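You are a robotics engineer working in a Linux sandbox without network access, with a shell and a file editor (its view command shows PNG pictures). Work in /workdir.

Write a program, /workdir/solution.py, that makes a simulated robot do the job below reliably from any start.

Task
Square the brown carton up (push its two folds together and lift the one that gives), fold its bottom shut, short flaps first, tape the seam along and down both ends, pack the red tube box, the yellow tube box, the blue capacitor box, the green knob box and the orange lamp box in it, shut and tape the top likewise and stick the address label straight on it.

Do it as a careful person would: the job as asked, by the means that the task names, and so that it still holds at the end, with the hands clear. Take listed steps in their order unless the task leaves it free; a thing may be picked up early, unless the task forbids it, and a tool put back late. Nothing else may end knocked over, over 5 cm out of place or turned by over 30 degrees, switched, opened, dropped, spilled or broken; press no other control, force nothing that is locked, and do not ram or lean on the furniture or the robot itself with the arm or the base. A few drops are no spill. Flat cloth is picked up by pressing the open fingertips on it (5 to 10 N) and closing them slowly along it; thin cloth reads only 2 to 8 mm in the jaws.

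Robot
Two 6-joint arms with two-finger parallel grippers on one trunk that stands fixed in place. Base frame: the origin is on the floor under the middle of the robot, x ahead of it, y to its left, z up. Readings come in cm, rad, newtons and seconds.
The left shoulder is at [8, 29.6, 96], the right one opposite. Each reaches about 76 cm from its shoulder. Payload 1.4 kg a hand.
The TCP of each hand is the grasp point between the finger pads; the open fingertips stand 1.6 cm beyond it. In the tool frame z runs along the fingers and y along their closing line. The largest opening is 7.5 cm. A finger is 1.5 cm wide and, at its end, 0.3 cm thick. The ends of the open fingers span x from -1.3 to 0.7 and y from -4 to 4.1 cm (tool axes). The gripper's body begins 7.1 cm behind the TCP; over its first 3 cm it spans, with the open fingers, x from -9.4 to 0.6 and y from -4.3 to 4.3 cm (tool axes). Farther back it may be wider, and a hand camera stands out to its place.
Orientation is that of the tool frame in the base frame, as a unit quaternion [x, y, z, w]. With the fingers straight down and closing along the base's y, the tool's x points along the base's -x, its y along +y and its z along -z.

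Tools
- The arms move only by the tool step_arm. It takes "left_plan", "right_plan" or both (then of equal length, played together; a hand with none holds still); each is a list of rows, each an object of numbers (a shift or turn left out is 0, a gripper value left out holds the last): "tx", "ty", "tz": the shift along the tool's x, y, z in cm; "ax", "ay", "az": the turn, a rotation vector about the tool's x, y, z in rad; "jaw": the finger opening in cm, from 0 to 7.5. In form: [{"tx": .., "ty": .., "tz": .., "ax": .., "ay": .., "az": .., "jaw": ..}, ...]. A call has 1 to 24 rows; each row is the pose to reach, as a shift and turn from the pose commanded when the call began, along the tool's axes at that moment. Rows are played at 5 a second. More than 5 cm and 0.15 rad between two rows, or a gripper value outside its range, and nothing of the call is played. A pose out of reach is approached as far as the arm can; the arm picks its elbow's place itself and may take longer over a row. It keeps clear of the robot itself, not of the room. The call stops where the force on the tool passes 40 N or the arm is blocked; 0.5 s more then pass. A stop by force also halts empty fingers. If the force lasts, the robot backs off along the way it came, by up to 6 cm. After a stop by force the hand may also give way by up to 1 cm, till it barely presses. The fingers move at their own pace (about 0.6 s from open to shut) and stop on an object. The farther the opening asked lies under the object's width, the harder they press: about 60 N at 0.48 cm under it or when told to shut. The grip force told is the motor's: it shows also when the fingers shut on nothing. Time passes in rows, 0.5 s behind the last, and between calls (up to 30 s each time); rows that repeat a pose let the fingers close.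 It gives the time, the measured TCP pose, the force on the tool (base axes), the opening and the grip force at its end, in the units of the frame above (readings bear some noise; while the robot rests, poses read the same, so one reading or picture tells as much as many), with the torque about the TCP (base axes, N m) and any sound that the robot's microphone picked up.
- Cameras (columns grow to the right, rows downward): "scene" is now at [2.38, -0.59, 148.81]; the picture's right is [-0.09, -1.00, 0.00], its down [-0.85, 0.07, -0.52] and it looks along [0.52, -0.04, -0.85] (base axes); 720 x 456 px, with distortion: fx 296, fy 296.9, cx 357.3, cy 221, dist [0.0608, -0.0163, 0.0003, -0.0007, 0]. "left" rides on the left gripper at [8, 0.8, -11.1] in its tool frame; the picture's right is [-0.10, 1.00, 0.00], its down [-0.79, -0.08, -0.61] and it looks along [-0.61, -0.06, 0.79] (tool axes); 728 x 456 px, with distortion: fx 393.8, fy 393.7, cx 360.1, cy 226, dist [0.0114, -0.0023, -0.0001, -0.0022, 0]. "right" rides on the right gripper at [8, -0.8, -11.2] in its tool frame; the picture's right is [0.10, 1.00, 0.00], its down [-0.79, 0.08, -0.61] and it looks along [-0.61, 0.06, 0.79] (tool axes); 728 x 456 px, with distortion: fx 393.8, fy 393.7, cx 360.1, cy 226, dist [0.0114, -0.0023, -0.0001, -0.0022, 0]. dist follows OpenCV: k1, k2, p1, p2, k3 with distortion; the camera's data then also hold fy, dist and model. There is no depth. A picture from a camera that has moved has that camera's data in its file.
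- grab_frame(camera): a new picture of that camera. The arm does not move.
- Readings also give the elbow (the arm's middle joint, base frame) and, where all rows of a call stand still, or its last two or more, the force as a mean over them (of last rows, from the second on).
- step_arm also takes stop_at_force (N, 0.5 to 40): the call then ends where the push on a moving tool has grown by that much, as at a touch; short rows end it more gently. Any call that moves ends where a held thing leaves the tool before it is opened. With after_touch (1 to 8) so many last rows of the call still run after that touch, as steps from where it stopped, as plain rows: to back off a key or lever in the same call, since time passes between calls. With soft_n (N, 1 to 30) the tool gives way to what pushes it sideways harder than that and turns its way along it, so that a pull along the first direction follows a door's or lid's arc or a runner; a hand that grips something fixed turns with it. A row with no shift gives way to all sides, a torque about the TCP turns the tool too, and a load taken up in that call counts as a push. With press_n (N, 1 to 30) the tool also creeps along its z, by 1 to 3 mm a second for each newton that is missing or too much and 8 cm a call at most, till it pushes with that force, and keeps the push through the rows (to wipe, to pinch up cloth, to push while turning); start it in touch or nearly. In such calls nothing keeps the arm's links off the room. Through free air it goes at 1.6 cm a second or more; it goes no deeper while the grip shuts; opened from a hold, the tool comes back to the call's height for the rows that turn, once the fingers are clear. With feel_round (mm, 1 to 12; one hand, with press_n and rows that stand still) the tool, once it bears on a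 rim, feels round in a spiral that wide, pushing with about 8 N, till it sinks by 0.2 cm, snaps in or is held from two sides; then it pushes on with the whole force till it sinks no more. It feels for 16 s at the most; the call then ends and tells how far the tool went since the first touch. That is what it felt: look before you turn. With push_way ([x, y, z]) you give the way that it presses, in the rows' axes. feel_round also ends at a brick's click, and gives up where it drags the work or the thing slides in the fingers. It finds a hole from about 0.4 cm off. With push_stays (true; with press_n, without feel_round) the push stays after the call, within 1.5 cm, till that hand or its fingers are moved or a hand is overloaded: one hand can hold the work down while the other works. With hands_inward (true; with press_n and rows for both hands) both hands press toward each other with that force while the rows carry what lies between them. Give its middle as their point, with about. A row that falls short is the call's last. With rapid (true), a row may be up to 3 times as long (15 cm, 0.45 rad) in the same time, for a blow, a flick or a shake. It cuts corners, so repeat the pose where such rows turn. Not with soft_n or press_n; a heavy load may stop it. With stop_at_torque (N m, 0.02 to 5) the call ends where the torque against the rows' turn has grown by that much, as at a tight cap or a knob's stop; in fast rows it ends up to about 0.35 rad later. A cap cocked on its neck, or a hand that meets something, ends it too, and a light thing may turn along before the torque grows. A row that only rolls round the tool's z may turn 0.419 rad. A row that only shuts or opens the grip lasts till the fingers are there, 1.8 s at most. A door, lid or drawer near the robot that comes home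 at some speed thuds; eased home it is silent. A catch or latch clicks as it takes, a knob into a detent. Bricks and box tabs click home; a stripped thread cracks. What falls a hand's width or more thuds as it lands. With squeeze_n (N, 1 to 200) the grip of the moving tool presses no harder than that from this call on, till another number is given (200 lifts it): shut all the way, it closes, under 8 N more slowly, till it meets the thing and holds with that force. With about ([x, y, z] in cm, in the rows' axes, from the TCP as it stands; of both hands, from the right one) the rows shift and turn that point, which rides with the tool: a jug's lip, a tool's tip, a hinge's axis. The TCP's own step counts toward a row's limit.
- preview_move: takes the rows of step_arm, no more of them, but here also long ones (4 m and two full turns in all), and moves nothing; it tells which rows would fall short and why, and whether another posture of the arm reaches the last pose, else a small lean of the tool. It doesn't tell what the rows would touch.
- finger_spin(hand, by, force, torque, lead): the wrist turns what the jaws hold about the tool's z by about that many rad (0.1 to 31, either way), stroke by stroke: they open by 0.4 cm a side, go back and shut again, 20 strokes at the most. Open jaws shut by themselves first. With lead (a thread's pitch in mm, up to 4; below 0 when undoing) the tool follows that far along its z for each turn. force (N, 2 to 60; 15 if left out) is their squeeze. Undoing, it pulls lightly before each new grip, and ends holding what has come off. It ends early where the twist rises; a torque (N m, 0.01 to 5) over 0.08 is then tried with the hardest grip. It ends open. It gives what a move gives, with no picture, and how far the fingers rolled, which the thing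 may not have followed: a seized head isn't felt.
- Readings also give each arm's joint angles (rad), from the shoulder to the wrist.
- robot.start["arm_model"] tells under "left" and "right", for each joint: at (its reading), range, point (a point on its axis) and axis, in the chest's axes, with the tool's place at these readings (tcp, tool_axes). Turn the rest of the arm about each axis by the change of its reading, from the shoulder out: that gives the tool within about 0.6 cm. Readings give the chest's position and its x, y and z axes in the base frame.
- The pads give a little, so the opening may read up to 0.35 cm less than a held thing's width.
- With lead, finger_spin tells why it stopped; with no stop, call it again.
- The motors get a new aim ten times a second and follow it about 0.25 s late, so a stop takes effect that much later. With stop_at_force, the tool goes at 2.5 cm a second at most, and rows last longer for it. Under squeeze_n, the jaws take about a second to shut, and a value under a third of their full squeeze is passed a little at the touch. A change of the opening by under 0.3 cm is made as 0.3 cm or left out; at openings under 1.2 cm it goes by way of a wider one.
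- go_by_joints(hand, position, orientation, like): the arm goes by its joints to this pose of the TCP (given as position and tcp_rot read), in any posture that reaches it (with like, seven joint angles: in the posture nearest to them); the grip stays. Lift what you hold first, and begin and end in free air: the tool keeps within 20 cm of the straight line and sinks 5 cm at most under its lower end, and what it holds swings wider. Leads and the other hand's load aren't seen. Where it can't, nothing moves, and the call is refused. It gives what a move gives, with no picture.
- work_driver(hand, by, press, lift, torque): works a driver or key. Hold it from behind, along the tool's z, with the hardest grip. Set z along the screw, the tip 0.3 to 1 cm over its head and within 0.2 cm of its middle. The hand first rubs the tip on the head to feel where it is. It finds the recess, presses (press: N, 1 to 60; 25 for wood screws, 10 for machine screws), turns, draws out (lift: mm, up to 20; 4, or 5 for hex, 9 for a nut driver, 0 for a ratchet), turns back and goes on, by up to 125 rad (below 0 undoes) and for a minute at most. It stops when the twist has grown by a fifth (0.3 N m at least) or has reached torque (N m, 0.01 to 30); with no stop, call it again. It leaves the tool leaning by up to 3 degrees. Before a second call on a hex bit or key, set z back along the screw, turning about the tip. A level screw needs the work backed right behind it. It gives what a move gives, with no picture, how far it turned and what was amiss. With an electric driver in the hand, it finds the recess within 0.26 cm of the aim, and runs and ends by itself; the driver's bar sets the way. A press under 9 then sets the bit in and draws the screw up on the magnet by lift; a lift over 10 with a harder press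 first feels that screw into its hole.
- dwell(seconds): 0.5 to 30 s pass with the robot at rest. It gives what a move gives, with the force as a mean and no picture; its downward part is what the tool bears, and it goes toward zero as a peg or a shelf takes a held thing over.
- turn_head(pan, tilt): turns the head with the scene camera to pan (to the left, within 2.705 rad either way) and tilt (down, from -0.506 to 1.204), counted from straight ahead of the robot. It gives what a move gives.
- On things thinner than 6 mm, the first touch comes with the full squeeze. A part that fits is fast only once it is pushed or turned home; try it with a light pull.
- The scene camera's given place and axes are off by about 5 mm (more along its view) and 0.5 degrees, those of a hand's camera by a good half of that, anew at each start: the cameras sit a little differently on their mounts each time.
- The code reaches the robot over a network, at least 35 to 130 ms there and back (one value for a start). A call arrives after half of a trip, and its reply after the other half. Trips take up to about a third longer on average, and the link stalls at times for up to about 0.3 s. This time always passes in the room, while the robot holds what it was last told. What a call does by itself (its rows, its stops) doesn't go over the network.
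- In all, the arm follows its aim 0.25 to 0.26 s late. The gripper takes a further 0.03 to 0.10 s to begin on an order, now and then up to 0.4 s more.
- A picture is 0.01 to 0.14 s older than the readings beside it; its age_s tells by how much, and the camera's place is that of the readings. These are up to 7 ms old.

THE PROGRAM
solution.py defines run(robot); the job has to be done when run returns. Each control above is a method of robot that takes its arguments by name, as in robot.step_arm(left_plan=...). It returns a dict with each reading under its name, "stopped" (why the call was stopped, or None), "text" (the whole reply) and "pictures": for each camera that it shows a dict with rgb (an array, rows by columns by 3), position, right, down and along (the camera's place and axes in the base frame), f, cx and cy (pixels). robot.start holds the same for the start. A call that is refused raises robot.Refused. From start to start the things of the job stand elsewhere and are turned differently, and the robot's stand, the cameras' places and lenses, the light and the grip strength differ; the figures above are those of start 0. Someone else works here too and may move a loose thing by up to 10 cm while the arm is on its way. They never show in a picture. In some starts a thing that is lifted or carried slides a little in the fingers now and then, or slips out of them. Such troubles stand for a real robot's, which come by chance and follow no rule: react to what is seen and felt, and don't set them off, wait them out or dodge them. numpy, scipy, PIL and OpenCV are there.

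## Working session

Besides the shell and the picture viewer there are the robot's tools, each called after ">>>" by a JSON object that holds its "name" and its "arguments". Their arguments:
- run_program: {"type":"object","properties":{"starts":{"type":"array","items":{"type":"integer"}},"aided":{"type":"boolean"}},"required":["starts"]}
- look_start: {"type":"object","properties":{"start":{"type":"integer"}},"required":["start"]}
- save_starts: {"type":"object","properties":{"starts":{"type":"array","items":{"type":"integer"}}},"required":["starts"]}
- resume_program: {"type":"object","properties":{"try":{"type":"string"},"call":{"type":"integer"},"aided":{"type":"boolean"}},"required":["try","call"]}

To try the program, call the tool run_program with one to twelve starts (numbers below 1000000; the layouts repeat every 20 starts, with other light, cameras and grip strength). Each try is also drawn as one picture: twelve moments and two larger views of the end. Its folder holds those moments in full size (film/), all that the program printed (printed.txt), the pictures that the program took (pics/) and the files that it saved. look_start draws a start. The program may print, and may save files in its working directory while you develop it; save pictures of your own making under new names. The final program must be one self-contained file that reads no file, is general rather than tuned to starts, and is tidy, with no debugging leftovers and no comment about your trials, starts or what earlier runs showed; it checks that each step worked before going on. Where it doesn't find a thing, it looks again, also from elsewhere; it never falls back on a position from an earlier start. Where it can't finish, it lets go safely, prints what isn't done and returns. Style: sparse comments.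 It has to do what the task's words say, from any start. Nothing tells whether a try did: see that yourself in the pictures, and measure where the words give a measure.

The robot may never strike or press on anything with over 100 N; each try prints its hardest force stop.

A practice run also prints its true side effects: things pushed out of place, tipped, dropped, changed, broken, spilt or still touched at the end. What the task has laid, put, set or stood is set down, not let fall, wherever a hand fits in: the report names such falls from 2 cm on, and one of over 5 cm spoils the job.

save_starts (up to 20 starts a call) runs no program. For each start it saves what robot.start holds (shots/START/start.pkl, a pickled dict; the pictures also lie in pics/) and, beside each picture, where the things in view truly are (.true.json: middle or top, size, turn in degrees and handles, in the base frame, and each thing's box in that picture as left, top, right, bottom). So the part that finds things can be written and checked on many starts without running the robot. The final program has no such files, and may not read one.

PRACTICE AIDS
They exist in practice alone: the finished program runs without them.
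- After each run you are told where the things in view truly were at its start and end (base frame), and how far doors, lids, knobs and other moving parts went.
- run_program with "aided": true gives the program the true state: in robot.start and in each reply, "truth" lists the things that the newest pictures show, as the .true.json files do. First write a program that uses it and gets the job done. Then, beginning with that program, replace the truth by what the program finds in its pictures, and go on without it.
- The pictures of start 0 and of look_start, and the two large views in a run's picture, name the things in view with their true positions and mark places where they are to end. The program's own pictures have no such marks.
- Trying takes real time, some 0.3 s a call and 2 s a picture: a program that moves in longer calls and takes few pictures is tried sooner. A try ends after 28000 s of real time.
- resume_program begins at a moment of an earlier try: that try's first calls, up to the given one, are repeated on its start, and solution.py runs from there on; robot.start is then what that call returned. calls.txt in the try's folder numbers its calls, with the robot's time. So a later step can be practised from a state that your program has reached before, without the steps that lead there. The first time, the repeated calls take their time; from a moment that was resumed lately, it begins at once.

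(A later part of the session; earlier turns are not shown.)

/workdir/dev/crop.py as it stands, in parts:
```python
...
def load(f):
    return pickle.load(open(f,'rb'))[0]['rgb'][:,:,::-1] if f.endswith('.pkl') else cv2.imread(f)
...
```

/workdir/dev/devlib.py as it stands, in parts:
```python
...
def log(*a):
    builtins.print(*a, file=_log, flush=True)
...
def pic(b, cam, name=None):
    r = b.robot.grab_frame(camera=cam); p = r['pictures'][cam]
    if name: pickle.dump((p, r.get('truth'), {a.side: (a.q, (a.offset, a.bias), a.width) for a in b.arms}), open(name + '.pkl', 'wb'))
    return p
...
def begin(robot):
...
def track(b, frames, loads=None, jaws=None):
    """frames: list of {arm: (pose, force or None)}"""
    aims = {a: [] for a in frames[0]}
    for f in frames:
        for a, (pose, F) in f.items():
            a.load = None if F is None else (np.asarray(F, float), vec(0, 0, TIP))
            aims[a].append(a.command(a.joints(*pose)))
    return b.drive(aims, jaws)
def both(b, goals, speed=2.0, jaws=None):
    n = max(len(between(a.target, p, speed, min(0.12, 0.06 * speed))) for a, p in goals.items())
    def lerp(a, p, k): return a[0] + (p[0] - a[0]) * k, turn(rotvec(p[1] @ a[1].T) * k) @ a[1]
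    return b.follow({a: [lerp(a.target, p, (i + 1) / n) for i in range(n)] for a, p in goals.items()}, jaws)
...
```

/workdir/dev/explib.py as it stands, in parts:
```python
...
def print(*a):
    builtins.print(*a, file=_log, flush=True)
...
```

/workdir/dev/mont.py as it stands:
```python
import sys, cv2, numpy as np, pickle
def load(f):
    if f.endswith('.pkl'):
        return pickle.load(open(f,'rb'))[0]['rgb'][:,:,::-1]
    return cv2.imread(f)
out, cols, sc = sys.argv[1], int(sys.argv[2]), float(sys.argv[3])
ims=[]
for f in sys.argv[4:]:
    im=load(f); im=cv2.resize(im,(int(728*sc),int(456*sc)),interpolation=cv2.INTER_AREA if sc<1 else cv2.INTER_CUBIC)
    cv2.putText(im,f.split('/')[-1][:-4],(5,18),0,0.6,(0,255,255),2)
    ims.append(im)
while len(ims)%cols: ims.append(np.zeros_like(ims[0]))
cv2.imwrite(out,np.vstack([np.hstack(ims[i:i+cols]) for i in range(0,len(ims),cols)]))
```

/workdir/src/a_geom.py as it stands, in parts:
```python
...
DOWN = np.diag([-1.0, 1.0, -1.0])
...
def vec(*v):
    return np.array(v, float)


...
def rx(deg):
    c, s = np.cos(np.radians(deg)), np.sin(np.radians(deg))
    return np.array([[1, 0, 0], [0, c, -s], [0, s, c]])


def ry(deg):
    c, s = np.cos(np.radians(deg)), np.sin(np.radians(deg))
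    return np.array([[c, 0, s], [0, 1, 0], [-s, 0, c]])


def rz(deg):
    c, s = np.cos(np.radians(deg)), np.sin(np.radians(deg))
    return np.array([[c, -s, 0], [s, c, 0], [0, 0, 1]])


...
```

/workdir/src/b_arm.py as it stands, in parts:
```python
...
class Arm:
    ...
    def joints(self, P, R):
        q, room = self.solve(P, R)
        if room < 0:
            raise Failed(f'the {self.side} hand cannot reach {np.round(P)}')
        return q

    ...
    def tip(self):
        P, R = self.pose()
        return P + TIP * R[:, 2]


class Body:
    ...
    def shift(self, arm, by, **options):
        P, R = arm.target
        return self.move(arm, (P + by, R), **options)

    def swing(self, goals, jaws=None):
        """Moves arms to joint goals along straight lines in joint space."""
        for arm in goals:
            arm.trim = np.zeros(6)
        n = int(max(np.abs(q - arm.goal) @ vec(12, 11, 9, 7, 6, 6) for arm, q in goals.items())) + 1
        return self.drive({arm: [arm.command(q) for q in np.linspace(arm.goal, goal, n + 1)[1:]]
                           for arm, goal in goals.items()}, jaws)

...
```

```bash
cd /workdir; cat dev/devlib.py dev/mk.sh dev/lg.sh; cat dev/e12.py; cat dev/e17.py
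```

```text
# ---- dev helpers
import pickle, builtins
np.set_printoptions(precision=2, suppress=True, linewidth=170)
_log = open('log.txt', 'w')
def log(*a):
    builtins.print(*a, file=_log, flush=True)
class Spy:
    def __init__(s, robot, n=0):
        s.r, s.n, s.start, s.Refused = robot, n, robot.start, robot.Refused
        s.truth = {}; s.last = robot.start; s.eat(robot.start)
    def eat(s, r):
        t = r.get('truth')
        if t:
            t = t['things'] if isinstance(t, dict) else t
            s.seen = {x['name']: x for x in t}; s.truth.update(s.seen)
    def __getattr__(s, k):
        def f(**kw):
            r = getattr(s.r, k)(**kw); s.n += 1; s.eat(r); s.last = r
            if r.get('stopped'): log('#%d STOP' % s.n, k, r['stopped'])
            if 'sound' in r.get('text', '') or 'heard' in r.get('text', ''): log('#%d' % s.n, [l for l in r['text'].split('\n') if 'sound' in l or 'heard' in l])
            return r
        return f
def show(b, *arms, tag=''):
    for a in arms:
        P, R = a.pose(); P1, R1 = a.target
        log('#%d' % b.robot.n, tag, a.side[0].upper(), 'tip', a.tip.round(1), 'err', (a.tip - P1 - TIP * R1[:, 2]).round(1), np.degrees(rotvec(R @ R1.T)).round(0), 'f', a.force.round(0), 'w %.2f' % a.width)
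def pic(b, cam, name=None):
    r = b.robot.grab_frame(camera=cam); p = r['pictures'][cam]
    if name: pickle.dump((p, r.get('truth'), {a.side: (a.q, (a.offset, a.bias), a.width) for a in b.arms}), open(name + '.pkl', 'wb'))
    return p
def angles(b, tag=''):
    t = b.robot.seen; c = t.get('brown carton')
    log('  ', tag, 'CARTON', c and (c['centre'], c['yaw'], c['tilt']), ' '.join('%s=%.1f' % (''.join(w[0] for w in n.split()[2:]), x['now']) for n, x in sorted(t.items()) if 'now' in x))
OFF10 = {'left': np.radians([0.3, 0, -0.4, -2.4, 2.0, -0.7]), 'right': np.radians([0.25, 0, -0.2, 2.0, 0.7, 5.8])}
BIAS10 = {'left': vec(-1.3, -0.42, -0.1), 'right': vec(0.7, -0.32, -0.25)}
def snap(b, name, **extra):
    st = {a.side: {k: v for k, v in a.__dict__.items()} for a in b.arms}
    pickle.dump((b.robot.n, st, extra), open('snap_%s.pkl' % name, 'wb')); log('SNAP', name, 'call', b.robot.n)
def begin(robot):
    if SNAP:
        import base64
        n, st, extra = pickle.loads(base64.b64decode(SNAP))
        b = Body.__new__(Body); b.robot = Spy(robot, n); b.left, b.right = b.arms = Arm('left'), Arm('right')
        for a in b.arms:
            a.__dict__.update(st[a.side])
            if 'bias' not in st[a.side]: a.offset, a.bias = OFF10[a.side], BIAS10[a.side]
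        b.extra = extra
        return b
    b = Body(Spy(robot))
    for a in b.arms:
        a.offset, a.bias = OFF10[a.side], BIAS10[a.side]; b.jump(a, HOME)
    return b
def ramp(b, loads, n=8, at=vec(0, 0, TIP)):
    aims = {a: [] for a in loads}
    for a, F in loads.items():
        F0 = a.load[0] if a.load else np.zeros(3)
        for k in range(1, n + 1):
            a.load = (F0 + (np.array(F) - F0) * k / n, at)
            aims[a].append(a.command(a.goal))
    return b.drive(aims)
def cframe(b):
    c = b.robot.truth['brown carton']
    return vec(c['centre'][0], c['centre'][1], 74), rz(c['yaw'] + 90)
def track(b, frames, loads=None, jaws=None):
    """frames: list of {arm: (pose, force or None)}"""
    aims = {a: [] for a in frames[0]}
    for f in frames:
        for a, (pose, F) in f.items():
            a.load = None if F is None else (np.asarray(F, float), vec(0, 0, TIP))
            aims[a].append(a.command(a.joints(*pose)))
    return b.drive(aims, jaws)
def both(b, goals, speed=2.0, jaws=None):
    n = max(len(between(a.target, p, speed, min(0.12, 0.06 * speed))) for a, p in goals.items())
    def lerp(a, p, k): return a[0] + (p[0] - a[0]) * k, turn(rotvec(p[1] @ a[1].T) * k) @ a[1]
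    return b.follow({a: [lerp(a.target, p, (i + 1) / n) for i in range(n)] for a, p in goals.items()}, jaws)
def cstate(b, tag='', name=None, cam='scene'):
    pic(b, cam, name); angles(b, tag)
#!/bin/bash
# mk.sh exp.py [snapfile]
cd /workdir; { cat src/a_*.py src/b_*.py dev/devlib.py; if [ -n "$2" ]; then echo "SNAP='$(base64 -w0 $2)'"; else echo SNAP=None; fi; cat dev/$1; } > solution.py; python3 -m py_compile solution.py
#!/bin/bash
cd /workdir; cat $(ls -d runs/* | tail -1)/log.txt | cut -c1-220
def run(robot):
    b = begin(robot); L, R = b.arms
    b.robot.truth = b.extra['truth']
    O, W = cframe(b)
    A, C = O + W @ [0, 12, 0], O + W @ [0, -29, 0]
    RL, RR = rx(-35) @ ry(-10) @ DOWN, rx(38) @ ry(-10) @ DOWN
    b.swing({L: L.joints(*tip(A + [0, 1.5, 8], RL)), R: R.joints(*tip(C + [0, -1.5, 8], RR))})
    b.move(L, tip(A + [0, 1.5, 1.5], RL)); b.move(R, tip(C + [0, -1.5, 1.5], RR)); b.settle(L, R)
    for a in (L, R):
        b.shift(a, vec(0, 0, -2), speed=0.4); show(b, a, tag='down')
    zl, zr = L.tip[2], R.tip[2]
    b.move(L, tip([A[0], A[1] + 0.2, zl - 0.3], RL), speed=0.4)
    b.move(R, tip([C[0], C[1] - 1.5, zr + 0.6], RR), speed=0.4); b.settle(R)
    b.move(R, tip([C[0], C[1] + 0.3, zr + 0.6], RR), speed=0.4); show(b, L, R)
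    ramp(b, {L: [0, -6, -6], R: [0, 6, 0]}); show(b, L, R, tag='6N')
    c0 = R.tip
    b.shift(R, vec(0, 0, 2), speed=0.4)
    ramp(b, {L: [0, -14, -8], R: [0, 14, 0]}); show(b, L, R)
    def arc(t0, t1):
        aims = {L: [], R: []}
        for t in np.arange(t0 + 2.5, t1 + 0.1, 2.5):
            F = np.interp(t, [8, 30], [14, 6]); s, c = np.sin(np.radians(t)), np.cos(np.radians(t))
            P = c0 + [0, 17 * (1 - c), 17 * s - 0.6]
            u = unit(A - P) * [0, 1, 1]
            R.load = (u * F, vec(0, 0, TIP)); L.load = (vec(0, -u[1] * F, -4), vec(0, 0, TIP))
            aims[R].append(R.command(R.joints(*tip(P, RR))))
            aims[L].append(L.command(L.joints(*tip(A + [0, 0.2, zl - 74.3], RL))))
        b.drive(aims); show(b, L, R, tag='arc%d' % t1); pic(b, 'scene', 's%d' % t1); angles(b)
    arc(7.5, 85)
    def arc2(t0, t1, F=4):
        aims = []
        for t in np.linspace(t0, t1, int(abs(t1 - t0) / 3) + 1)[1:]:
            s, c = np.sin(np.radians(t)), np.cos(np.radians(t))
            R.load = (vec(0, F * 0.25 * (t < 120), -F), vec(0, 0, TIP))
            aims.append(R.command(R.joints(*tip(c0 + [0, 17 * (1 - c), 17 * s - 0.6], RR))))
        b.drive({R: aims}); show(b, R, tag='arc%d' % t1); pic(b, 'scene', 's%d' % t1); angles(b)
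    ramp(b, {L: [0, -2, -4], R: [0, 2.5, -8]}); show(b, L, R)
    ramp(b, {L: [0, 0, 0]}); L.load = None
    b.shift(L, vec(0, 3, 4), speed=0.7); pic(b, 'scene', 's85'); angles(b); b.shift(L, vec(-5, 15, 18))
    snap(b, 'sq90', truth=b.robot.truth, c0=c0)
    arc2(85, 110, 8); arc2(110, 130, 6); arc2(130, 150, 4)
    ramp(b, {R: [0, 0, 0]}); arc2(150, 130, 0); arc2(130, 110, 0); arc2(110, 90, 0); arc2(90, 70, 0); arc2(70, 50, 0)
    R.load = None
    b.shift(R, vec(0, -5, 3), speed=0.6); pic(b, 'scene', 'b0'); angles(b)
    snap(b, 'free', truth=b.robot.truth)
def tumble(b, C0, yaw0, C1, yaw1, high=91.5, FF=12, p0=-68):
    L, R = b.arms
    def hands(C, yaw, psi, gap, F, up=0):
        W = rz(yaw); u = W @ Y
        return {a: (tip(C - a.sign * u * (12.4 + gap), W @ ry(psi + p0) @ rx(a.sign * 65) @ rz(-a.sign * 90) @ DOWN), a.sign * u * F + up * Z) for a in b.arms}
    pre = hands(C0 + 6 * Z, yaw0, 15, 5, 0)
    b.swing({a: a.joints(*p) for a, (p, F) in pre.items()}, {L: 7.5, R: 7.5})
    both(b, {a: p for a, (p, F) in hands(C0, yaw0, 0, 2, 0).items()}, 1.5)
    track(b, [hands(C0, yaw0, 0, g, 0) for g in np.linspace(2, 0, 6)] + [hands(C0, yaw0, 0, 0, F) for F in np.linspace(0, FF, 8)])
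    show(b, L, R, tag='held'); cstate(b, 'held', 't1')
    fr = []
    for s in np.linspace(0, 1, 36)[1:]:
        r = np.clip((s - 0.1) / 0.8, 0, 1)
        C = C0 + (C1 - C0) * r; C[2] = np.interp(s, [0, 0.25, 0.75, 1], [C0[2], high, high, C1[2] + 1])
        fr.append(hands(C, yaw0 + (yaw1 - yaw0) * r, 90 * r, 0, FF, 1.3))
    track(b, fr[:17]); cstate(b, 'mid', 't2'); track(b, fr[17:]); show(b, L, R, tag='turned'); cstate(b, 'turned', 't3')
    track(b, [hands(C1 + z * Z, yaw1, 90, 0, FF, z * 1.3) for z in np.linspace(1, -0.3, 5)]); show(b, L, R, tag='down'); cstate(b, 'down')
    track(b, [hands(C1 - 0.3 * Z, yaw1, 90, 0, F) for F in np.linspace(FF, 0, 6)] + [hands(C1 + g * Z, yaw1, 90 - 3 * g, g, 0) for g in np.linspace(0, 5, 8)])
    cstate(b, 'free', 't4')
def run(robot):
    b = begin(robot); L, R = b.arms
    b.shift(R, vec(0, -8, 4))
    tumble(b, vec(47.8, 2.0, 82.7), -2, vec(43, -4, 87.6), 0)
    snap(b, 'S', truth=b.robot.truth)
```

View /workdir/start0/pics/000_scene.png

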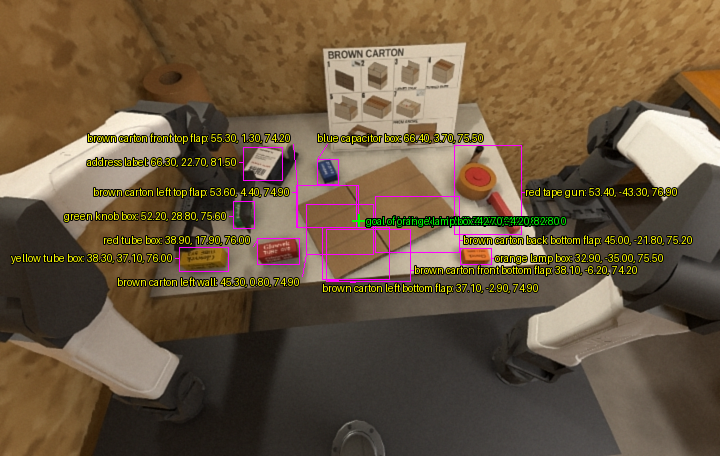

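```bash
cd /workdir; ls runs/024_start10 runs/024_start10/* | head -60; cat runs/024_start10/log.txt | cut -c1-230; cat runs/021_start10/log.txt | cut -c1-230; cat shots/10/pics/000_scene.true.json | python3 -c "
import json,sys
d=json.load(sys.stdin)
for t in (d['things'] if isinstance(d,dict) else d): print(t)" | cut -c1-330
```

```text
runs/024_start10/calls.txt
runs/024_start10/film.png
runs/024_start10/log.txt
runs/024_start10/printed.txt
runs/024_start10/snap_S.pkl
runs/024_start10/solution.py
runs/024_start10/t1.pkl
runs/024_start10/t2.pkl
runs/024_start10/t3.pkl
runs/024_start10/t4.pkl

runs/024_start10:
calls.txt
film
film.png
log.txt
pics
printed.txt
snap_S.pkl
solution.py
t1.pkl
t2.pkl
t3.pkl
t4.pkl

runs/024_start10/film:
00_90s.png
01_90s.png
02_97s.png
03_97s.png
04_103s.png
05_106s.png
06_110s.png
07_115s.png
08_116s.png
09_116s.png
10_120s.png
11_120s.png

runs/024_start10/pics:
074_scene.json
074_scene.png
082_scene.json
082_scene.png
084_scene.json
084_scene.png
086_scene.json
086_scene.png
088_scene.json
088_scene.png
090_scene.json
090_scene.png
#60 held L tip [48.3 14.3 82.8] err [ 0.  -0.   0.1] [-0. -0.  0.] f [ 3. 13.  2.] w 7.47
#60 held R tip [ 47.8 -10.2  83. ] err [0.4 0.2 0.3] [ 0. -0. -1.] f [ -3. -12.   4.] w 7.47
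   held CARTON ([47.9, 2.0, 74.2], -92.0, 0) bbf=0.0 btf=0.0 bw=90.6 lbf=0.0 ltf=0.0 lw=89.4 rbf=-0.0 rtf=-0.0 rw=89.4
   mid CARTON ([44.7, -4.0, 79.1], -99.0, 24) bbf=0.1 btf=0.1 bw=53.9 lbf=0.4 ltf=0.0 lw=126.1 rbf=0.0 rtf=0.3 rw=126.1
#64 turned L tip [43.3  5.9 93.3] err [ 0.3 -2.5  4.7] [-10.  -5.  -1.] f [2. 2. 8.] w 7.47
#64 turned R tip [ 44.4 -14.4  94.1] err [1.4 2.  5.5] [ 9. -6. -2.] f [-0. -1. 14.] w 7.44
   turned CARTON None bbf=0.1 btf=0.1 bw=94.6 fbf=0.8 lbf=0.4 ltf=0.0 lw=85.4 rbf=0.0 rtf=0.3 rw=85.4
#66 down L tip [43.7  5.9 93.2] err [ 0.7 -2.5  5.9] [-13.  -6.  -1.] f [ 1.  1. 10.] w 7.47
#66 down R tip [ 44.7 -14.5  94. ] err [1.7 1.9 6.7] [11. -8. -3.] f [-3. -0. 19.] w 7.44
   down CARTON ([43.2, -3.8, 74.3], -92.0, 2) bbf=0.1 btf=0.1 bw=95.1 lbf=0.4 ltf=0.0 lw=84.9 rbf=0.0 rtf=0.3 rw=84.9
   free CARTON ([43.2, -3.8, 74.2], -92.0, 0) bbf=0.1 btf=0.1 bw=115.6 lbf=0.4 ltf=0.0 lw=64.4 rbf=0.0 rtf=0.4 rw=64.4
SNAP S call 69
   start CARTON ([47.8, 3.2, 74.2], -92.0, 0) bbf=0.0 bw=98.1 lbf=0.0 ltf=0.0 lw=81.9 rbf=-0.0 rtf=-0.0 rw=81.9
#63 held L tip [48.  14.3 82.6] err [-0.2 -0.1 -0.1] [ 0. -0.  0.] f [2. 9. 4.] w 7.51
#63 held R tip [ 47.9 -10.3  83. ] err [0.5 0.2 0.3] [ 0. -1. -0.] f [-6. -8.  1.] w 0.00
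   held CARTON ([48.6, 2.2, 74.2], -89.0, 0) bbf=0.0 bw=91.3 fbf=0.0 lbf=0.0 ltf=0.0 lw=88.7 rbf=-0.0 rtf=-0.0 rw=88.7
   mid CARTON ([46.6, -1.9, 74.2], -86.0, 0) bbf=0.1 btf=0.1 bw=94.7 lbf=0.0 ltf=0.0 lw=85.3 rbf=-0.0 rtf=-0.0 rw=85.3
#67 turned L tip [44.1  3.2 91.6] err [ 0.1 -3.2  3. ] [-9. -4. -3.] f [2. 0. 5.] w 7.51
#67 turned R tip [ 43.7 -15.7  90.6] err [-0.3  2.8  2. ] [ 6. -2.  5.] f [0. 0. 5.] w 0.00
   turned CARTON ([46.6, -1.9, 74.2], -86.0, 0) bbf=0.1 btf=0.1 bw=115.1 lbf=0.0 ltf=0.0 lw=64.9 rbf=-0.0 rtf=-0.0 rw=64.9
#69 down L tip [43.8  3.1 90.1] err [-0.2 -3.3  2.9] [-9. -3. -3.] f [ 2. -1.  4.] w 7.51
#69 down R tip [ 43.1 -15.5  89. ] err [-0.9  3.   1.8] [ 7. -1.  5.] f [-0. -0.  3.] w 0.00
   down CARTON ([46.0, 0.7, 74.2], -83.0, 0) bbf=0.1 btf=0.1 bw=126.3 lbf=0.0 ltf=0.0 lw=53.7 rbf=-0.0 rtf=-0.0 rw=53.7
   free CARTON ([45.9, 10.9, 74.2], -84.0, 0) bbf=0.1 btf=0.1 bw=137.5 fbf=0.0 ftf=0.3 lbf=0.0 ltf=0.0 lw=42.5
SNAP S call 72
{'name': 'brown carton', 'centre': [49.0, -0.7, 74.2], 'size': [24.0, 10.1, 0.4], 'yaw': -90.0, 'tilt': 0, 'foot_top_z': [74.0, 74.3]}
{'name': 'red tube box', 'centre': [36.5, 17.1, 76.0], 'size': [4.0, 10.0, 4.0], 'yaw': -71.0, 'tilt': 0, 'foot_top_z': [74.0, 78.0], 'box': [230, 232, 267, 278]}
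{'name': 'brown carton inside', 'top': [44.5, -0.7, 82.8], 'size': [22.8, 15.8], 'yaw': -90.0}
{'name': 'yellow tube box', 'centre': [49.8, 18.7, 76.0], 'size': [4.0, 10.0, 4.0], 'yaw': -156.0, 'tilt': 0, 'foot_top_z': [74.0, 78.0], 'box': [214, 192, 260, 230]}
{'name': 'blue capacitor box', 'centre': [56.7, 34.2, 75.5], 'size': [4.5, 7.0, 3.0], 'yaw': 75.0, 'tilt': 0, 'foot_top_z': [74.0, 77.0]}
{'name': 'green knob box', 'centre': [59.4, 24.4, 75.6], 'size': [5.0, 7.0, 3.2], 'yaw': -100.0, 'tilt': 0, 'foot_top_z': [74.0, 77.2], 'box': [218, 180, 225, 200]}
{'name': 'orange lamp box', 'centre': [38.5, -36.7, 75.5], 'size': [3.5, 6.5, 3.0], 'yaw': -170.0, 'tilt': 0, 'foot_top_z': [74.0, 77.0], 'box': [436, 189, 467, 214]}
{'name': 'address label', 'centre': [68.5, 20.8, 81.5], 'size': [7.6, 11.4, 0.0], 'yaw': -90.0, 'tilt': 0, 'foot_top_z': [81.4, 81.6], 'box': [201, 126, 233, 156]}
{'name': 'brown carton back bottom flap', 'centre': [39.6, -17.7, 75.2], 'handles': [[36.1, -21.6, 75.2]], 'moves': 'turns', 'axis': [0.0, -1.0, 0.0], 'pivot': [43.9, -17.7, 75.2], 'now': 0.0, 'shut_open': [90.0, 0.0], 'box': [336, 191, 430, 239]}
{'name': 'brown carton front bottom flap', 'centre': [39.6, -0.7, 74.2], 'handles': [[36.1, 3.2, 74.2]], 'moves': 'turns', 'axis': [0.0, 1.0, 0.0], 'pivot': [43.9, -0.7, 74.2], 'now': 0.0, 'shut_open': [90.0, 0.0], 'box': [276, 212, 367, 256]}
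{'name': 'brown carton left bottom flap', 'centre': [40.0, 2.8, 74.9], 'handles': [[36.5, 0.1, 75.0]], 'moves': 'turns', 'axis': [0.0, -1.0, 0.03], 'pivot': [44.3, 2.8, 74.9], 'now': 0.0, 'shut_open': [90.0, 0.0], 'box': [271, 209, 340, 254]}
{'name': 'brown carton back wall', 'centre': [49.0, -17.7, 75.2], 'moves': 'turns', 'axis': [-1.0, 0.0, 0.0], 'pivot': [49.0, -29.7, 75.0], 'now': 178.0, 'shut_open': [90.0, 0.0], 'box': [326, 162, 420, 210]}
{'name': 'brown carton left wall', 'centre': [49.0, 2.8, 74.9], 'moves': 'turns', 'axis': [-1.0, 0.0, 0.0], 'pivot': [49.0, -5.7, 75.0], 'now': 2.0, 'shut_open': [90.0, 0.0], 'box': [266, 180, 334, 225]}
{'name': 'brown carton back top flap', 'centre': [58.4, -17.7, 75.2], 'handles': [[61.9, -17.7, 75.2]], 'moves': 'turns', 'axis': [0.0, 1.0, 0.0], 'pivot': [54.1, -17.7, 75.2], 'now': 0.0, 'shut_open': [90.0, 0.0], 'box': [321, 141, 407, 179]}
{'name': 'brown carton left top flap', 'centre': [58.0, 2.8, 74.9], 'handles': [[61.5, 2.8, 74.9]], 'moves': 'turns', 'axis': [0.0, 1.0, -0.03], 'pivot': [53.7, 2.8, 74.9], 'now': 0.0, 'shut_open': [90.0, 0.0], 'box': [263, 158, 326, 195]}
{'name': 'brown carton front top flap', 'centre': [58.4, -0.7, 74.2], 'handles': [[61.9, -0.7, 74.2]], 'moves': 'turns', 'axis': [0.0, -1.0, 0.0], 'pivot': [54.1, -0.7, 74.2], 'now': 0.0, 'shut_open': [90.0, 0.0], 'box': [269, 158, 327, 181]}
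```

View /workdir/runs/024_start10/film.png

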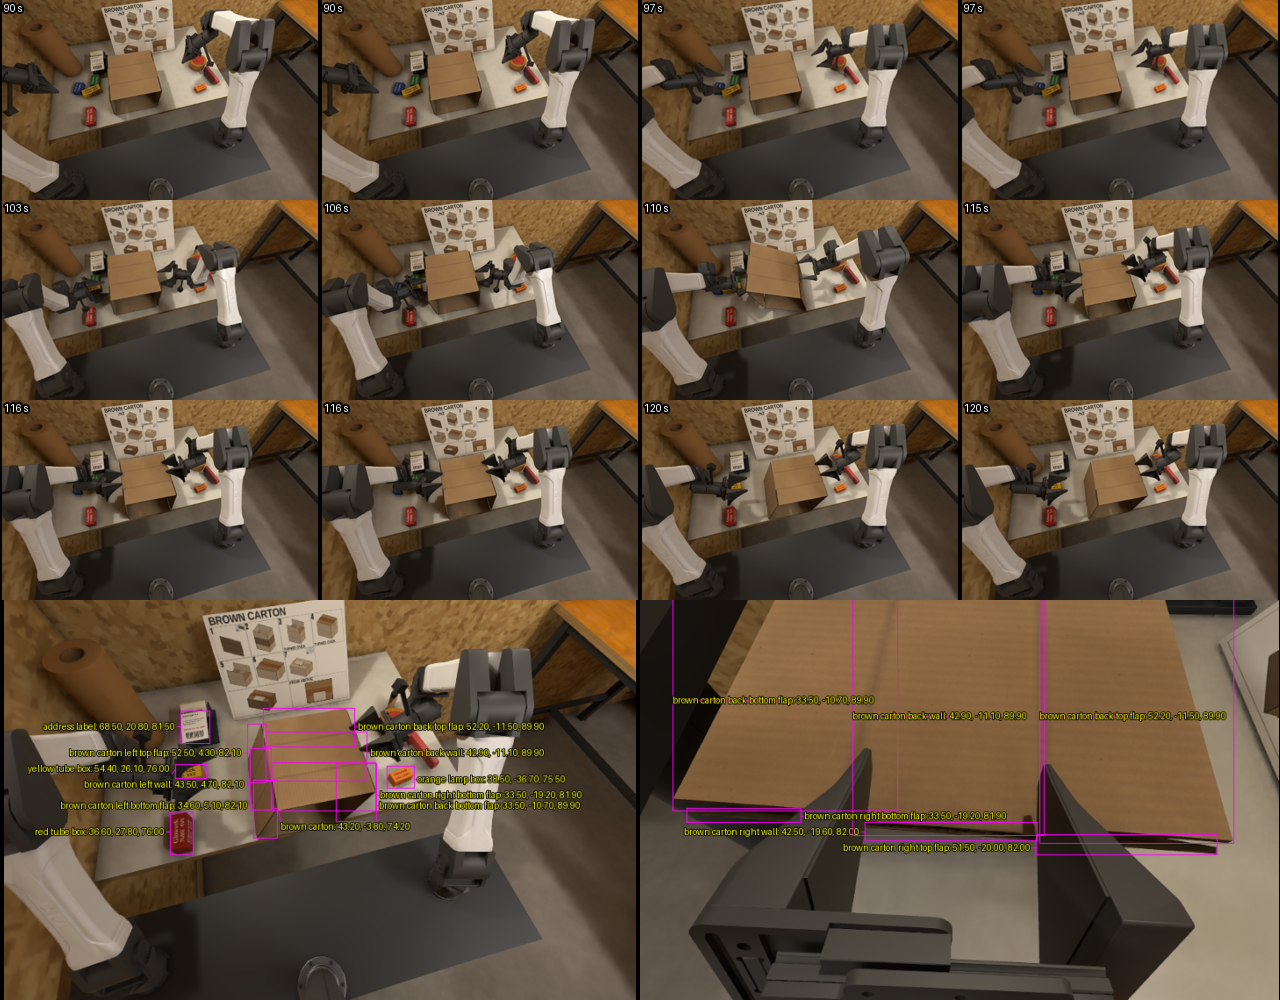

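```bash
cd /workdir; for r in 022 023 026; do echo == $r; cat runs/${r}_start10/log.txt | cut -c1-170 | head -24; tail -22 runs/${r}_start10/solution.py | cut -c1-220 | sed -n '/^def run/,$p'; done; cat runs/024_start10/printed.txt | tail -5
```

```text
== 022
#64 F7 z1.5 L tip [47.7 14.2 84.1] err [-0.1 -0.2 -0.1] [0. 0. 0.] f [ 4.  7. -6.] w 7.51
#64 F7 z1.5 R tip [ 47.9 -10.3  84.1] err [ 0.1  0.2 -0.1] [-0.  0. -0.] f [-0. -5. -4.] w 0.00
    CARTON ([48.5, 2.0, 74.9], -88.0, 3) bbf=0.0 bw=87.8 fbf=0.0 lbf=0.0 ltf=0.0 lw=92.2 rbf=-0.0 rtf=-0.0 rw=92.2
#66 F7 z3.0 L tip [47.7 14.1 85.9] err [-0.1 -0.3  0.2] [-0. -0. -0.] f [ 3.  5. -7.] w 7.51
#66 F7 z3.0 R tip [ 47.9 -10.3  85.6] err [ 0.1  0.2 -0.1] [-0.  0. -0.] f [-2. -5. -5.] w 0.00
    CARTON ([48.6, 1.9, 75.7], -89.0, 8) bbf=0.0 bw=82.6 lbf=0.0 ltf=0.0 lw=97.4 rbf=-0.0 rtf=-0.0 rw=97.4
#68 6 L tip [47.7 13.9 88.9] err [-0.1 -0.5  0.2] [-0.  0. -0.] f [ 4.  5. -5.] w 7.51
#68 6 R tip [47.8 -9.9 88.9] err [0.  0.6 0.2] [ 0. -0.  1.] f [-1. -4. -4.] w 0.00
    CARTON ([48.5, 1.7, 77.3], -89.0, 15) bbf=0.0 btf=0.0 bw=73.8 lbf=0.0 ltf=0.0 lw=106.2 rbf=-0.0 rtf=-0.0 rw=106.2
#70 wait L tip [47.6 13.9 88.9] err [-0.2 -0.5  0.2] [-0.  0. -0.] f [ 4.  5. -5.] w 7.51
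#70 wait R tip [47.8 -9.9 89.1] err [0.  0.6 0.4] [ 0. -0.  1.] f [ 2. -4. -4.] w 0.00
    CARTON ([48.5, 1.7, 77.3], -89.0, 15) bbf=0.0 btf=0.0 bw=73.5 lbf=0.0 ltf=0.0 lw=106.5 rbf=-0.0 rtf=-0.0 rw=106.5
#72 4 L tip [48.1 14.1 87.1] err [ 0.3 -0.3  0.4] [-0. -1.  0.] f [-4.  6.  3.] w 7.51
#72 4 R tip [47.7 -9.9 87. ] err [-0.1  0.6  0.3] [ 0. -0.  1.] f [ 0. -6.  4.] w 0.00
    CARTON ([48.3, 1.0, 76.4], -91.0, 11) bbf=0.0 btf=0.0 bw=74.2 lbf=0.0 ltf=0.0 lw=105.8 rbf=-0.0 rtf=-0.0 rw=105.8
5
    CARTON ([48.4, 1.0, 76.5], -91.0, 11) bbf=0.0 btf=0.0 bw=74.1 lbf=0.0 ltf=0.0 lw=105.9 rbf=-0.0 rtf=-0.0 rw=105.9
3
    CARTON ([48.4, 1.0, 76.4], -91.0, 11) bbf=0.0 btf=0.0 bw=74.3 lbf=0.0 ltf=0.0 lw=105.7 rbf=-0.0 rtf=-0.0 rw=105.7
1
    CARTON ([48.3, 1.0, 76.3], -91.0, 10) bbf=0.0 btf=0.0 bw=75.4 lbf=0.0 ltf=0.0 lw=104.6 rbf=-0.0 rtf=-0.0 rw=104.6
== 023
#62 jaw 7.5 L tip [47.6 14.2 85.2] err [-0.2 -0.2 -0.5] [-0.  1.  0.] f [ 4.  6. -6.] w 7.51
#62 jaw 7.5 R tip [ 47.6 -10.4  85.2] err [-0.2  0.1 -0.5] [-0.  2. -1.] f [ 4. -5. -8.] w 7.47
    CARTON ([47.3, 1.6, 76.6], -93.0, 2) bbf=0.0 btf=0.0 bw=87.6 fbf=0.0 lbf=0.0 ltf=0.0 lw=92.4 rbf=-0.0 rtf=-0.0 rw=92.4
#67 jaw 1.5 L tip [47.8 14.1 85.7] err [-0.  -0.3 -0. ] [-0.  0. -0.] f [ 4.  6. -6.] w 7.51
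#67 jaw 1.5 R tip [ 47.8 -10.3  85.6] err [ 0.   0.2 -0.1] [-0.  0. -0.] f [-0. -6. -5.] w 1.52
    CARTON ([48.5, 1.7, 75.7], -91.0, 7) bbf=0.0 bw=81.7 lbf=0.0 ltf=0.0 lw=98.3 rbf=-0.0 rtf=-0.0 rw=98.3
#72 jaw 3.0 L tip [47.9 14.3 85.8] err [ 0.1 -0.1  0.1] [-0.  1.  0.] f [ 5.  5. -5.] w 7.51
#72 jaw 3.0 R tip [ 47.9 -10.4  85.8] err [0.1 0.1 0.1] [-0.  0. -1.] f [-2. -6. -6.] w 3.00
    CARTON ([49.0, 1.9, 75.8], -91.0, 7) bbf=0.0 bw=81.3 lbf=0.0 ltf=0.0 lw=98.7 rbf=-0.0 rtf=-0.0 rw=98.7
#77 jaw 0.0 L tip [47.7 14.1 85.7] err [-0.1 -0.3 -0. ] [-0.  1. -0.] f [ 4.  5. -6.] w 7.51
#77 jaw 0.0 R tip [ 47.8 -10.2  85.7] err [-0.   0.3 -0. ] [-0.  0. -0.] f [-1. -5. -5.] w 0.00
    CARTON ([49.5, 1.8, 75.8], -90.0, 8) bbf=0.0 bw=81.9 lbf=0.0 ltf=0.0 lw=98.1 rbf=-0.0 rtf=-0.0 rw=98.1
def run(robot):
    b = begin(robot); L, R = b.arms
    b.shift(R, vec(0, -8, 4))
    HL = rx(-65) @ rz(-90) @ DOWN
    def hands(C, psi, gap, F):
        return {L: (tip(C + Y * (12.4 + gap), ry(psi) @ HL), -Y * F), R: (tip(C - Y * (12.5 + gap), HR), Y * F)}
    C0 = vec(47.8, 2.0, 82.7); first = True
    for HR, jaw in ((ry(-65) @ rx(62) @ rz(90) @ DOWN, 7.5), (ry(-20) @ rx(60) @ rz(90) @ DOWN, 1.5), (ry(-20) @ rx(60) @ rz(90) @ DOWN @ rx(12), 3), (ry(-20) @ rx(60) @ rz(90) @ DOWN, 0)):
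        if first: b.swing({a: a.joints(*p) for a, (p, F) in hands(C0 + 5 * Z, -65, 5, 0).items()}, {L: 7.5, R: jaw})
        first = False
        both(b, {a: p for a, (p, F) in hands(C0, -65, 2, 0).items()}, 1.5, {R: jaw})
        track(b, [hands(C0, -65, g, 0) for g in np.linspace(2, 0, 6)] + [hands(C0, -65, 0, f) for f in np.linspace(0, 7, 6)])
        track(b, [hands(C0 + zz * Z, -65, 0, 7) for zz in np.linspace(0, 3, 10)]); show(b, L, R, tag='jaw %.1f' % jaw); cstate(b, '', 't%d' % jaw)
        track(b, [hands(C0 + zz * Z, -65, 0, 7) for zz in np.linspace(3, 0, 8)] + [hands(C0, -65, 0, f) for f in np.linspace(7, 0, 6)] + [hands(C0, -65, g, 0) for g in np.linspace(0, 2, 6)])
== 026
right 0 -20 [0. 0. 0.] down 1.5: moved [ 0.3  0.1 -1. ] f [-6.4 -7.7  3.4]
      up 3: moved [-0.3 -0.1  2.4] f [ 6.6 -7.9 -5. ]
      wall [49.2, -10.2, 82.9]
right 0 -68 [0. 0. 0.] down 1.5: moved [ 0.3  0.1 -0. ] f [ -5.7 -10.4   9.6]
      up 3: moved [-0.6 -0.1  1.3] f [ 5.  -7.1 -5.8]
      wall [49.4, -10.2, 84.1]
right 7.5 -68 [0. 0. 0.] down 1.5: moved [0.2 0.  0. ] f [ -5.5 -12.    9. ]
      up 3: moved [-0.3 -0.   1.1] f [ 4.2 -7.4 -7.2]
      wall [49.8, -10.2, 83.9]
right 0 -20 [-0. -0. -3.] down 1.5: moved [ 0.7  0.  -0.2] f [-9.2 -8.9 12.4]
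      up 3: moved [-0.7 -0.1  1.1] f [ 6.6 -8.4 -6.2]
      wall [50.3, -10.2, 82.9]
left 0 -20 [0. 0. 0.] down 1.5: moved [ 0.7  0.  -0.2] f [-8.3  5.1  7. ]
      up 3: moved [-0.8 -0.1  1.8] f [ 4.9 10.6 -3.9]
      wall [49.7, 14.2, 82.9]
left 0 -68 [0. 0. 0.] down 1.5: moved [ 0.4 -0.1 -0.1] f [-5.6  9.5  8.9]
      up 3: moved [-0.5  0.   1.3] f [ 5.   7.8 -6.3]
      wall [49.8, 14.2, 84.1]
left 7.5 -68 [0. 0. 0.] down 1.5: moved [ 0.3 -0.   0.1] f [-6.1 10.3  8.5]
      up 3: moved [-0.3  0.   1.1] f [ 5.   7.4 -7.1]
      wall [50.1, 14.2, 84.0]
left 0 -20 [-0. -0. -3.] down 1.5: moved [ 0.4 -0.1  0.3] f [-7.7  9.  16. ]
      up 3: moved [-1.5 -0.  -0.1] f [ 5.3 11.3 -1.5]
      wall [53.0, 14.1, 82.9]
def run(robot):
    b = begin(robot); L, R = b.arms
    b.shift(R, vec(0, -8, 4))
    C0 = vec(47.8, 2.0, 82.7)
    def hand(a, d, gap, F, psi=-68): return (tip(C0 + d - a.sign * Y * (12.4 + gap), ry(psi) @ rx(a.sign * 65) @ rz(-a.sign * 90) @ DOWN), a.sign * Y * F)
    O = np.zeros(3)
    b.swing({a: a.joints(*hand(a, 6 * Z, 5, 0, -55)[0]) for a in b.arms}, {L: 7.5, R: 7.5})
    both(b, {a: hand(a, O, 2, 0)[0] for a in b.arms}, 1.5)
    for a, o in ((R, L), (L, R)):
        for jaw, psi, d in ((0, -20, O), (0, -68, O), (7.5, -68, O), (0, -20, -3 * Z)):
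            both(b, {a: hand(a, d, 2, 0, psi)[0], o: hand(o, O, 2, 0)[0]}, 1.5, {a: jaw, o: 7.5})
            track(b, [{a: hand(a, d, g, F, psi), o: hand(o, O, g, F)} for g, F in ((1.5, 0), (1, 0), (.5, 0), (0, 0), (0, 2), (0, 4), (0, 6), (0, 8))])
            t0 = a.tip
            track(b, [{a: hand(a, d - Z * s, 0, 8, psi), o: hand(o, O, 0, 8)} for s in np.linspace(0, 1.5, 6)])
            log(a.side, jaw, psi, d, 'down 1.5: moved', (a.tip - t0).round(1), 'f', a.force); t0 = a.tip
            track(b, [{a: hand(a, d - Z * s, 0, 8, psi), o: hand(o, O, 0, 8)} for s in np.linspace(1.5, -1.5, 10)])
            log('      up 3: moved', (a.tip - t0).round(1), 'f', a.force); pic(b, 'scene'); log('      wall', b.robot.seen.get('brown carton %s wall' % a.side, {}).get('centre'))
            track(b, [{a: hand(a, d + Z * s, g, F, psi), o: hand(o, O, g, F)} for s, g, F in ((1, 0, 8), (.5, 0, 8), (0, 0, 8), (0, 0, 4), (0, 0, 0), (0, 1, 0), (0, 2, 0))])
```

```bash
cd /workdir; cat dev/e19.py | cut -c1-250; cat runs/027_start10/log.txt | cut -c1-200 | head -40
```

```text
def run(robot):
    b = begin(robot); L, R = b.arms
    QL = rx(-25) @ ry(-15) @ DOWN
    b.swing({L: L.joints(*tip([47, 8, 84], QL)), R: R.joints(*tip([46, -18, 84], DOWN))}, {L: 7.5})
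    b.move(L, tip([47, 4, 75], QL @ rx(0)), speed=1); ramp(b, {L: [0, 0, -16]})
    for jaw, ty, yaw in ((0, 0, 0), (0, 0, 90), (7.5, 0, 90), (0, -12, 90), (0, -25, 90), (7.5, -25, 90), (0, 25, 90), (0, -25, 45)):
        Q = rz(yaw) @ ry(ty) @ DOWN; x = 44
        b.move(R, tip([x, -19, 77], Q), jaw=jaw); z, N = 75.3, 6
        track(b, [{R: (tip([x, -19, z], Q), -Z * n)} for n in np.linspace(0, N, 5)])
        f = []
        for y0, y1 in ((-19, -15), (-15, -23)):
            track(b, [{R: (tip([x, y, z], Q), -Z * N)} for y in np.linspace(y0, y1, 11)]); f.append(np.r_[R.force, R.tip - [x, y1, z]])
        track(b, [{R: (tip([x, y, z], Q), -Z * n)} for y, z, n in ((-21, 75.3, 5), (-20, 75.3, 0), (-20, 76, 0), (-20, 77, 0))])
        log(jaw, ty, yaw, f[0].round(1), f[1].round(1))
    cstate(b)
0 0 0 [-7.  -6.6  7.  -0.3 -2.  -0.2] [ 6.9  6.1  3.1  0.2  2.8 -0.1]
0 0 90 [-5.2 -8.   7.3 -0.6 -1.8 -0.2] [ 4.4  7.4  4.7  0.2  3.1 -0.1]
7.5 0 90 [-5.8 -8.   5.1 -0.6 -1.9 -0.2] [ 7.5  8.1  5.9  0.2  3.2 -0.1]
0 -12 90 [-6.7 -8.1  6.9 -0.2 -2.9 -0.2] [ 6.7  5.6  3.  -0.1  2.8  0.1]
0 -25 90 [-7.9 -8.6 11.7 -0.  -3.6 -0.1] [ 5.2  4.4  2.2 -0.2  2.   0.1]
7.5 -25 90 [-7.7 -9.2 10.7  0.2 -3.6 -0. ] [ 5.8  4.6  2.3 -0.2  2.1  0.1]
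0 25 90 [ -8.3 -11.1   6.6  -0.4  -1.8   0.1] [ 3.8 10.8  6.2  0.7  3.3  0. ]
0 -25 45 [-5.7 -8.  11.4 -0.2 -3.3 -0.1] [ 5.3  5.1  2.5 -0.3  2.1  0.2]
    CARTON ([48.1, 0.5, 74.2], -90.0, 0) bbf=0.4 bw=178.0 fbf=0.0 lbf=0.0 ltf=0.0 lw=2.0 rbf=-0.1 rw=2.0
```

```bash
cd /workdir; cat > dev/e20.py <<'E'
def run(robot):
    b = begin(robot); L, R = b.arms
    b.shift(R, vec(0, -8, 4))
    C0 = vec(47.8, 2.0, 85)
    def hand(a, d, gap, F, psi=-68, beta=65, T=0): return (tip(C0 + d - a.sign * Y * (12.4 + gap), ry(psi) @ rx(a.sign * beta) @ rz(-a.sign * 90) @ DOWN), a.sign * Y * F - T * Z)
    O = np.zeros(3)
    b.swing({a: a.joints(*hand(a, 6 * Z, 5, 0, -55)[0]) for a in b.arms}, {L: 7.5, R: 7.5})
    both(b, {a: hand(a, O, 2, 0)[0] for a in b.arms}, 1.5)
    a, o = R, L
    for k, (jaw, psi, beta) in enumerate(((0, -68, 65), (0, -45, 65), (0, -20, 65), (0, 0, 65), (0, -20, 50), (0, -20, 78))):
        try: both(b, {a: hand(a, O, 2, 0, psi, beta)[0], o: hand(o, O, 2, 0)[0]}, 1.5, {a: jaw, o: 7.5})
        except Failed as e: log(psi, beta, e); continue
        track(b, [{a: hand(a, O, g, F, psi, beta), o: hand(o, O, g, F)} for g, F in ((1.5, 0), (1, 0), (.5, 0), (0, 0), (0, 2), (0, 4), (0, 6), (0, 8))])
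        t0 = a.tip; out = []
        if k in (0, 2): pic(b, 'right')
        for T in (2, 4, 6, 8):
            track(b, [{a: hand(a, O - Z * 0.01 * T, 0, 8, psi, beta, t), o: hand(o, O, 0, 8)} for t in (T - 1, T)])
            out.append((a.tip - t0)[2].round(1))
        if k in (0, 2): pic(b, 'right')
        log(jaw, psi, beta, 't0', t0.round(1), 'dz', np.array(out), 'f', a.force)
        track(b, [{a: hand(a, O, g, F, psi, beta, T), o: hand(o, O, g, F)} for g, F, T in ((0, 8, 4), (0, 8, 0), (0, 4, 0), (0, 0, 0), (1, 0, 0), (2, 0, 0))])
E
dev/mk.sh e20.py runs/014_start10/snap_free.pkl
```

```text
(no output)
```

>>> {"name": "resume_program", "arguments": {"try": "014_start10", "call": 55, "aided": true}}

```text
start 10: the program ran to its end; ended at 159 s after 50 calls; force stops 0; side effects: none; picture: runs/028_start10/film.png
truly, at the start (base frame, cm): brown carton middle [49.0, -0.7, 74.2], turned -90.0 degrees; red tube box middle [36.5, 17.1, 76.0], turned -71.0 degrees; brown carton inside top [44.5, -0.7, 82.8], turned -90.0 degrees; yellow tube box middle [49.8, 18.7, 76.0], turned -156.0 degrees; blue capacitor box middle [56.7, 34.2, 75.5], turned 75.0 degrees; green knob box middle [59.4, 24.4, 75.6], turned -100.0 degrees; orange lamp box middle [38.5, -36.7, 75.5], turned -170.0 degrees; address label middle [68.5, 20.8, 81.5], turned -90.0 degrees; brown carton back bottom flap middle [39.6, -17.7, 75.2], turned to 0.0 degrees (shut 90.0, open 0.0); brown carton front bottom flap middle [39.6, -0.7, 74.2], turned to 0.0 degrees (shut 90.0, open 0.0); brown carton left bottom flap middle [40.0, 2.8, 74.9], turned to 0.0 degrees (shut 90.0, open 0.0); brown carton back wall middle [49.0, -17.7, 75.2], turned to 178.0 degrees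 (shut 90.0, open 0.0); brown carton left wall middle [49.0, 2.8, 74.9], turned to 2.0 degrees (shut 90.0, open 0.0); brown carton back top flap middle [58.4, -17.7, 75.2], turned to 0.0 degrees (shut 90.0, open 0.0); brown carton left top flap middle [58.0, 2.8, 74.9], turned to 0.0 degrees (shut 90.0, open 0.0); brown carton front top flap middle [58.4, -0.7, 74.2], turned to 0.0 degrees (shut 90.0, open 0.0)
truly, at the end (base frame, cm): brown carton middle [48.3, 2.4, 74.2], turned -89.0 degrees; red tube box middle [36.6, 27.8, 76.0], turned -92.0 degrees; yellow tube box middle [53.1, 26.5, 76.0], turned -170.0 degrees; blue capacitor box middle [56.7, 34.2, 75.5], turned 75.0 degrees; green knob box middle [59.7, 24.5, 75.6], turned -99.0 degrees; orange lamp box middle [38.5, -36.7, 75.5], turned -170.0 degrees; address label middle [68.5, 20.8, 81.5], turned -90.0 degrees; brown carton left wall middle [48.1, 14.1, 82.9], turned to 86.8 degrees (shut 90.0, open 0.0); brown carton right wall middle [48.5, -10.2, 82.8], turned to 86.8 degrees (shut 90.0, open 0.0); brown carton left bottom flap middle [39.1, 14.0, 82.9], turned to 0.0 degrees (shut 90.0, open 0.0); brown carton right bottom flap middle [39.5, -10.4, 82.8], turned to -0.0 degrees (shut 90.0, open 0.0); brown carton right top flap middle [57.5, -10.1, 82.8], turned to -0.0 degrees (shut 90.0, open 0.0); brown carton left top flap middle [57.1, 14.3, 82.9], turned to 0.0 degrees (shut 90.0, open 0.0); brown carton back wall middle [48.3, 1.5, 91.5], turned to 93.2 degrees (shut 90.0, open 0.0); brown carton back bottom flap middle [38.9, 1.3, 91.5], turned to 0.0 degrees (shut 90.0, open 0.0); brown carton back top flap middle [57.7, 1.6, 91.5], turned to 0.0 degrees (shut 90.0, open 0.0)
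truly, parts that move: brown carton back bottom flap turns from 90 (shut) to 0 (open) degrees: 0 at the start, 0 to 0 on the way, 0 at the end; brown carton front bottom flap turns from 90 (shut) to 0 (open) degrees: 0 at the start, 0 to 0 on the way, 0 at the end; brown carton left bottom flap turns from 90 (shut) to 0 (open) degrees: 0 at the start, 0 to 0 on the way, 0 at the end; brown carton back wall turns from 90 (shut) to 0 (open) degrees: 178 at the start, 89.1 to 178 on the way, 93.2 at the end; brown carton left wall turns from 90 (shut) to 0 (open) degrees: 2 at the start, 2 to 90.9 on the way, 86.8 at the end; brown carton back top flap turns from 90 (shut) to 0 (open) degrees: 0 at the start, 0 to 0 on the way, 0 at the end; brown carton left top flap turns from 90 (shut) to 0 (open) degrees: 0 at the start, 0 to 0 on the way, 0 at the end; brown carton front top flap turns from 90 (shut) to 0 (open) degrees: 0 at the start, 0 to 0 on the way, 0 at the end
```

```bash
cd /workdir; dev/lg.sh; d=$(ls -d runs/* | tail -1); python3 dev/mont.py tmp/m.png 2 0.8 $d/pics/*right.png
```

```text
0 -68 65 t0 [ 47.9 -10.3  85.1] dz [-0.1 -0.1 -0.2 -0.7] f [ 0.6 -8.1  7.3]
0 -45 65 t0 [ 47.8 -10.3  84.8] dz [-0.4 -1.3 -2.6 -3.5] f [-0.8 -7.1  2.3]
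0 -20 65 t0 [ 47.7 -10.3  84.7] dz [-0.7 -1.7 -2.8 -4.1] f [ 0.3 -7.5  2.8]
0 0 65 t0 [47.2 -9.1 84.3] dz [-0.3 -1.3 -2.7 -3.8] f [ 1.6 -2.6  2.1]
0 -20 50 t0 [47.3 -9.2 84.7] dz [-0.2 -0.7 -1.5 -2.6] f [ 0.3 -3.7  2.5]
0 -20 78 t0 [ 48.1 -10.5  85.2] dz [-0.  -0.2 -0.7 -1.7] f [ 0.8 -6.4  6.9]
```

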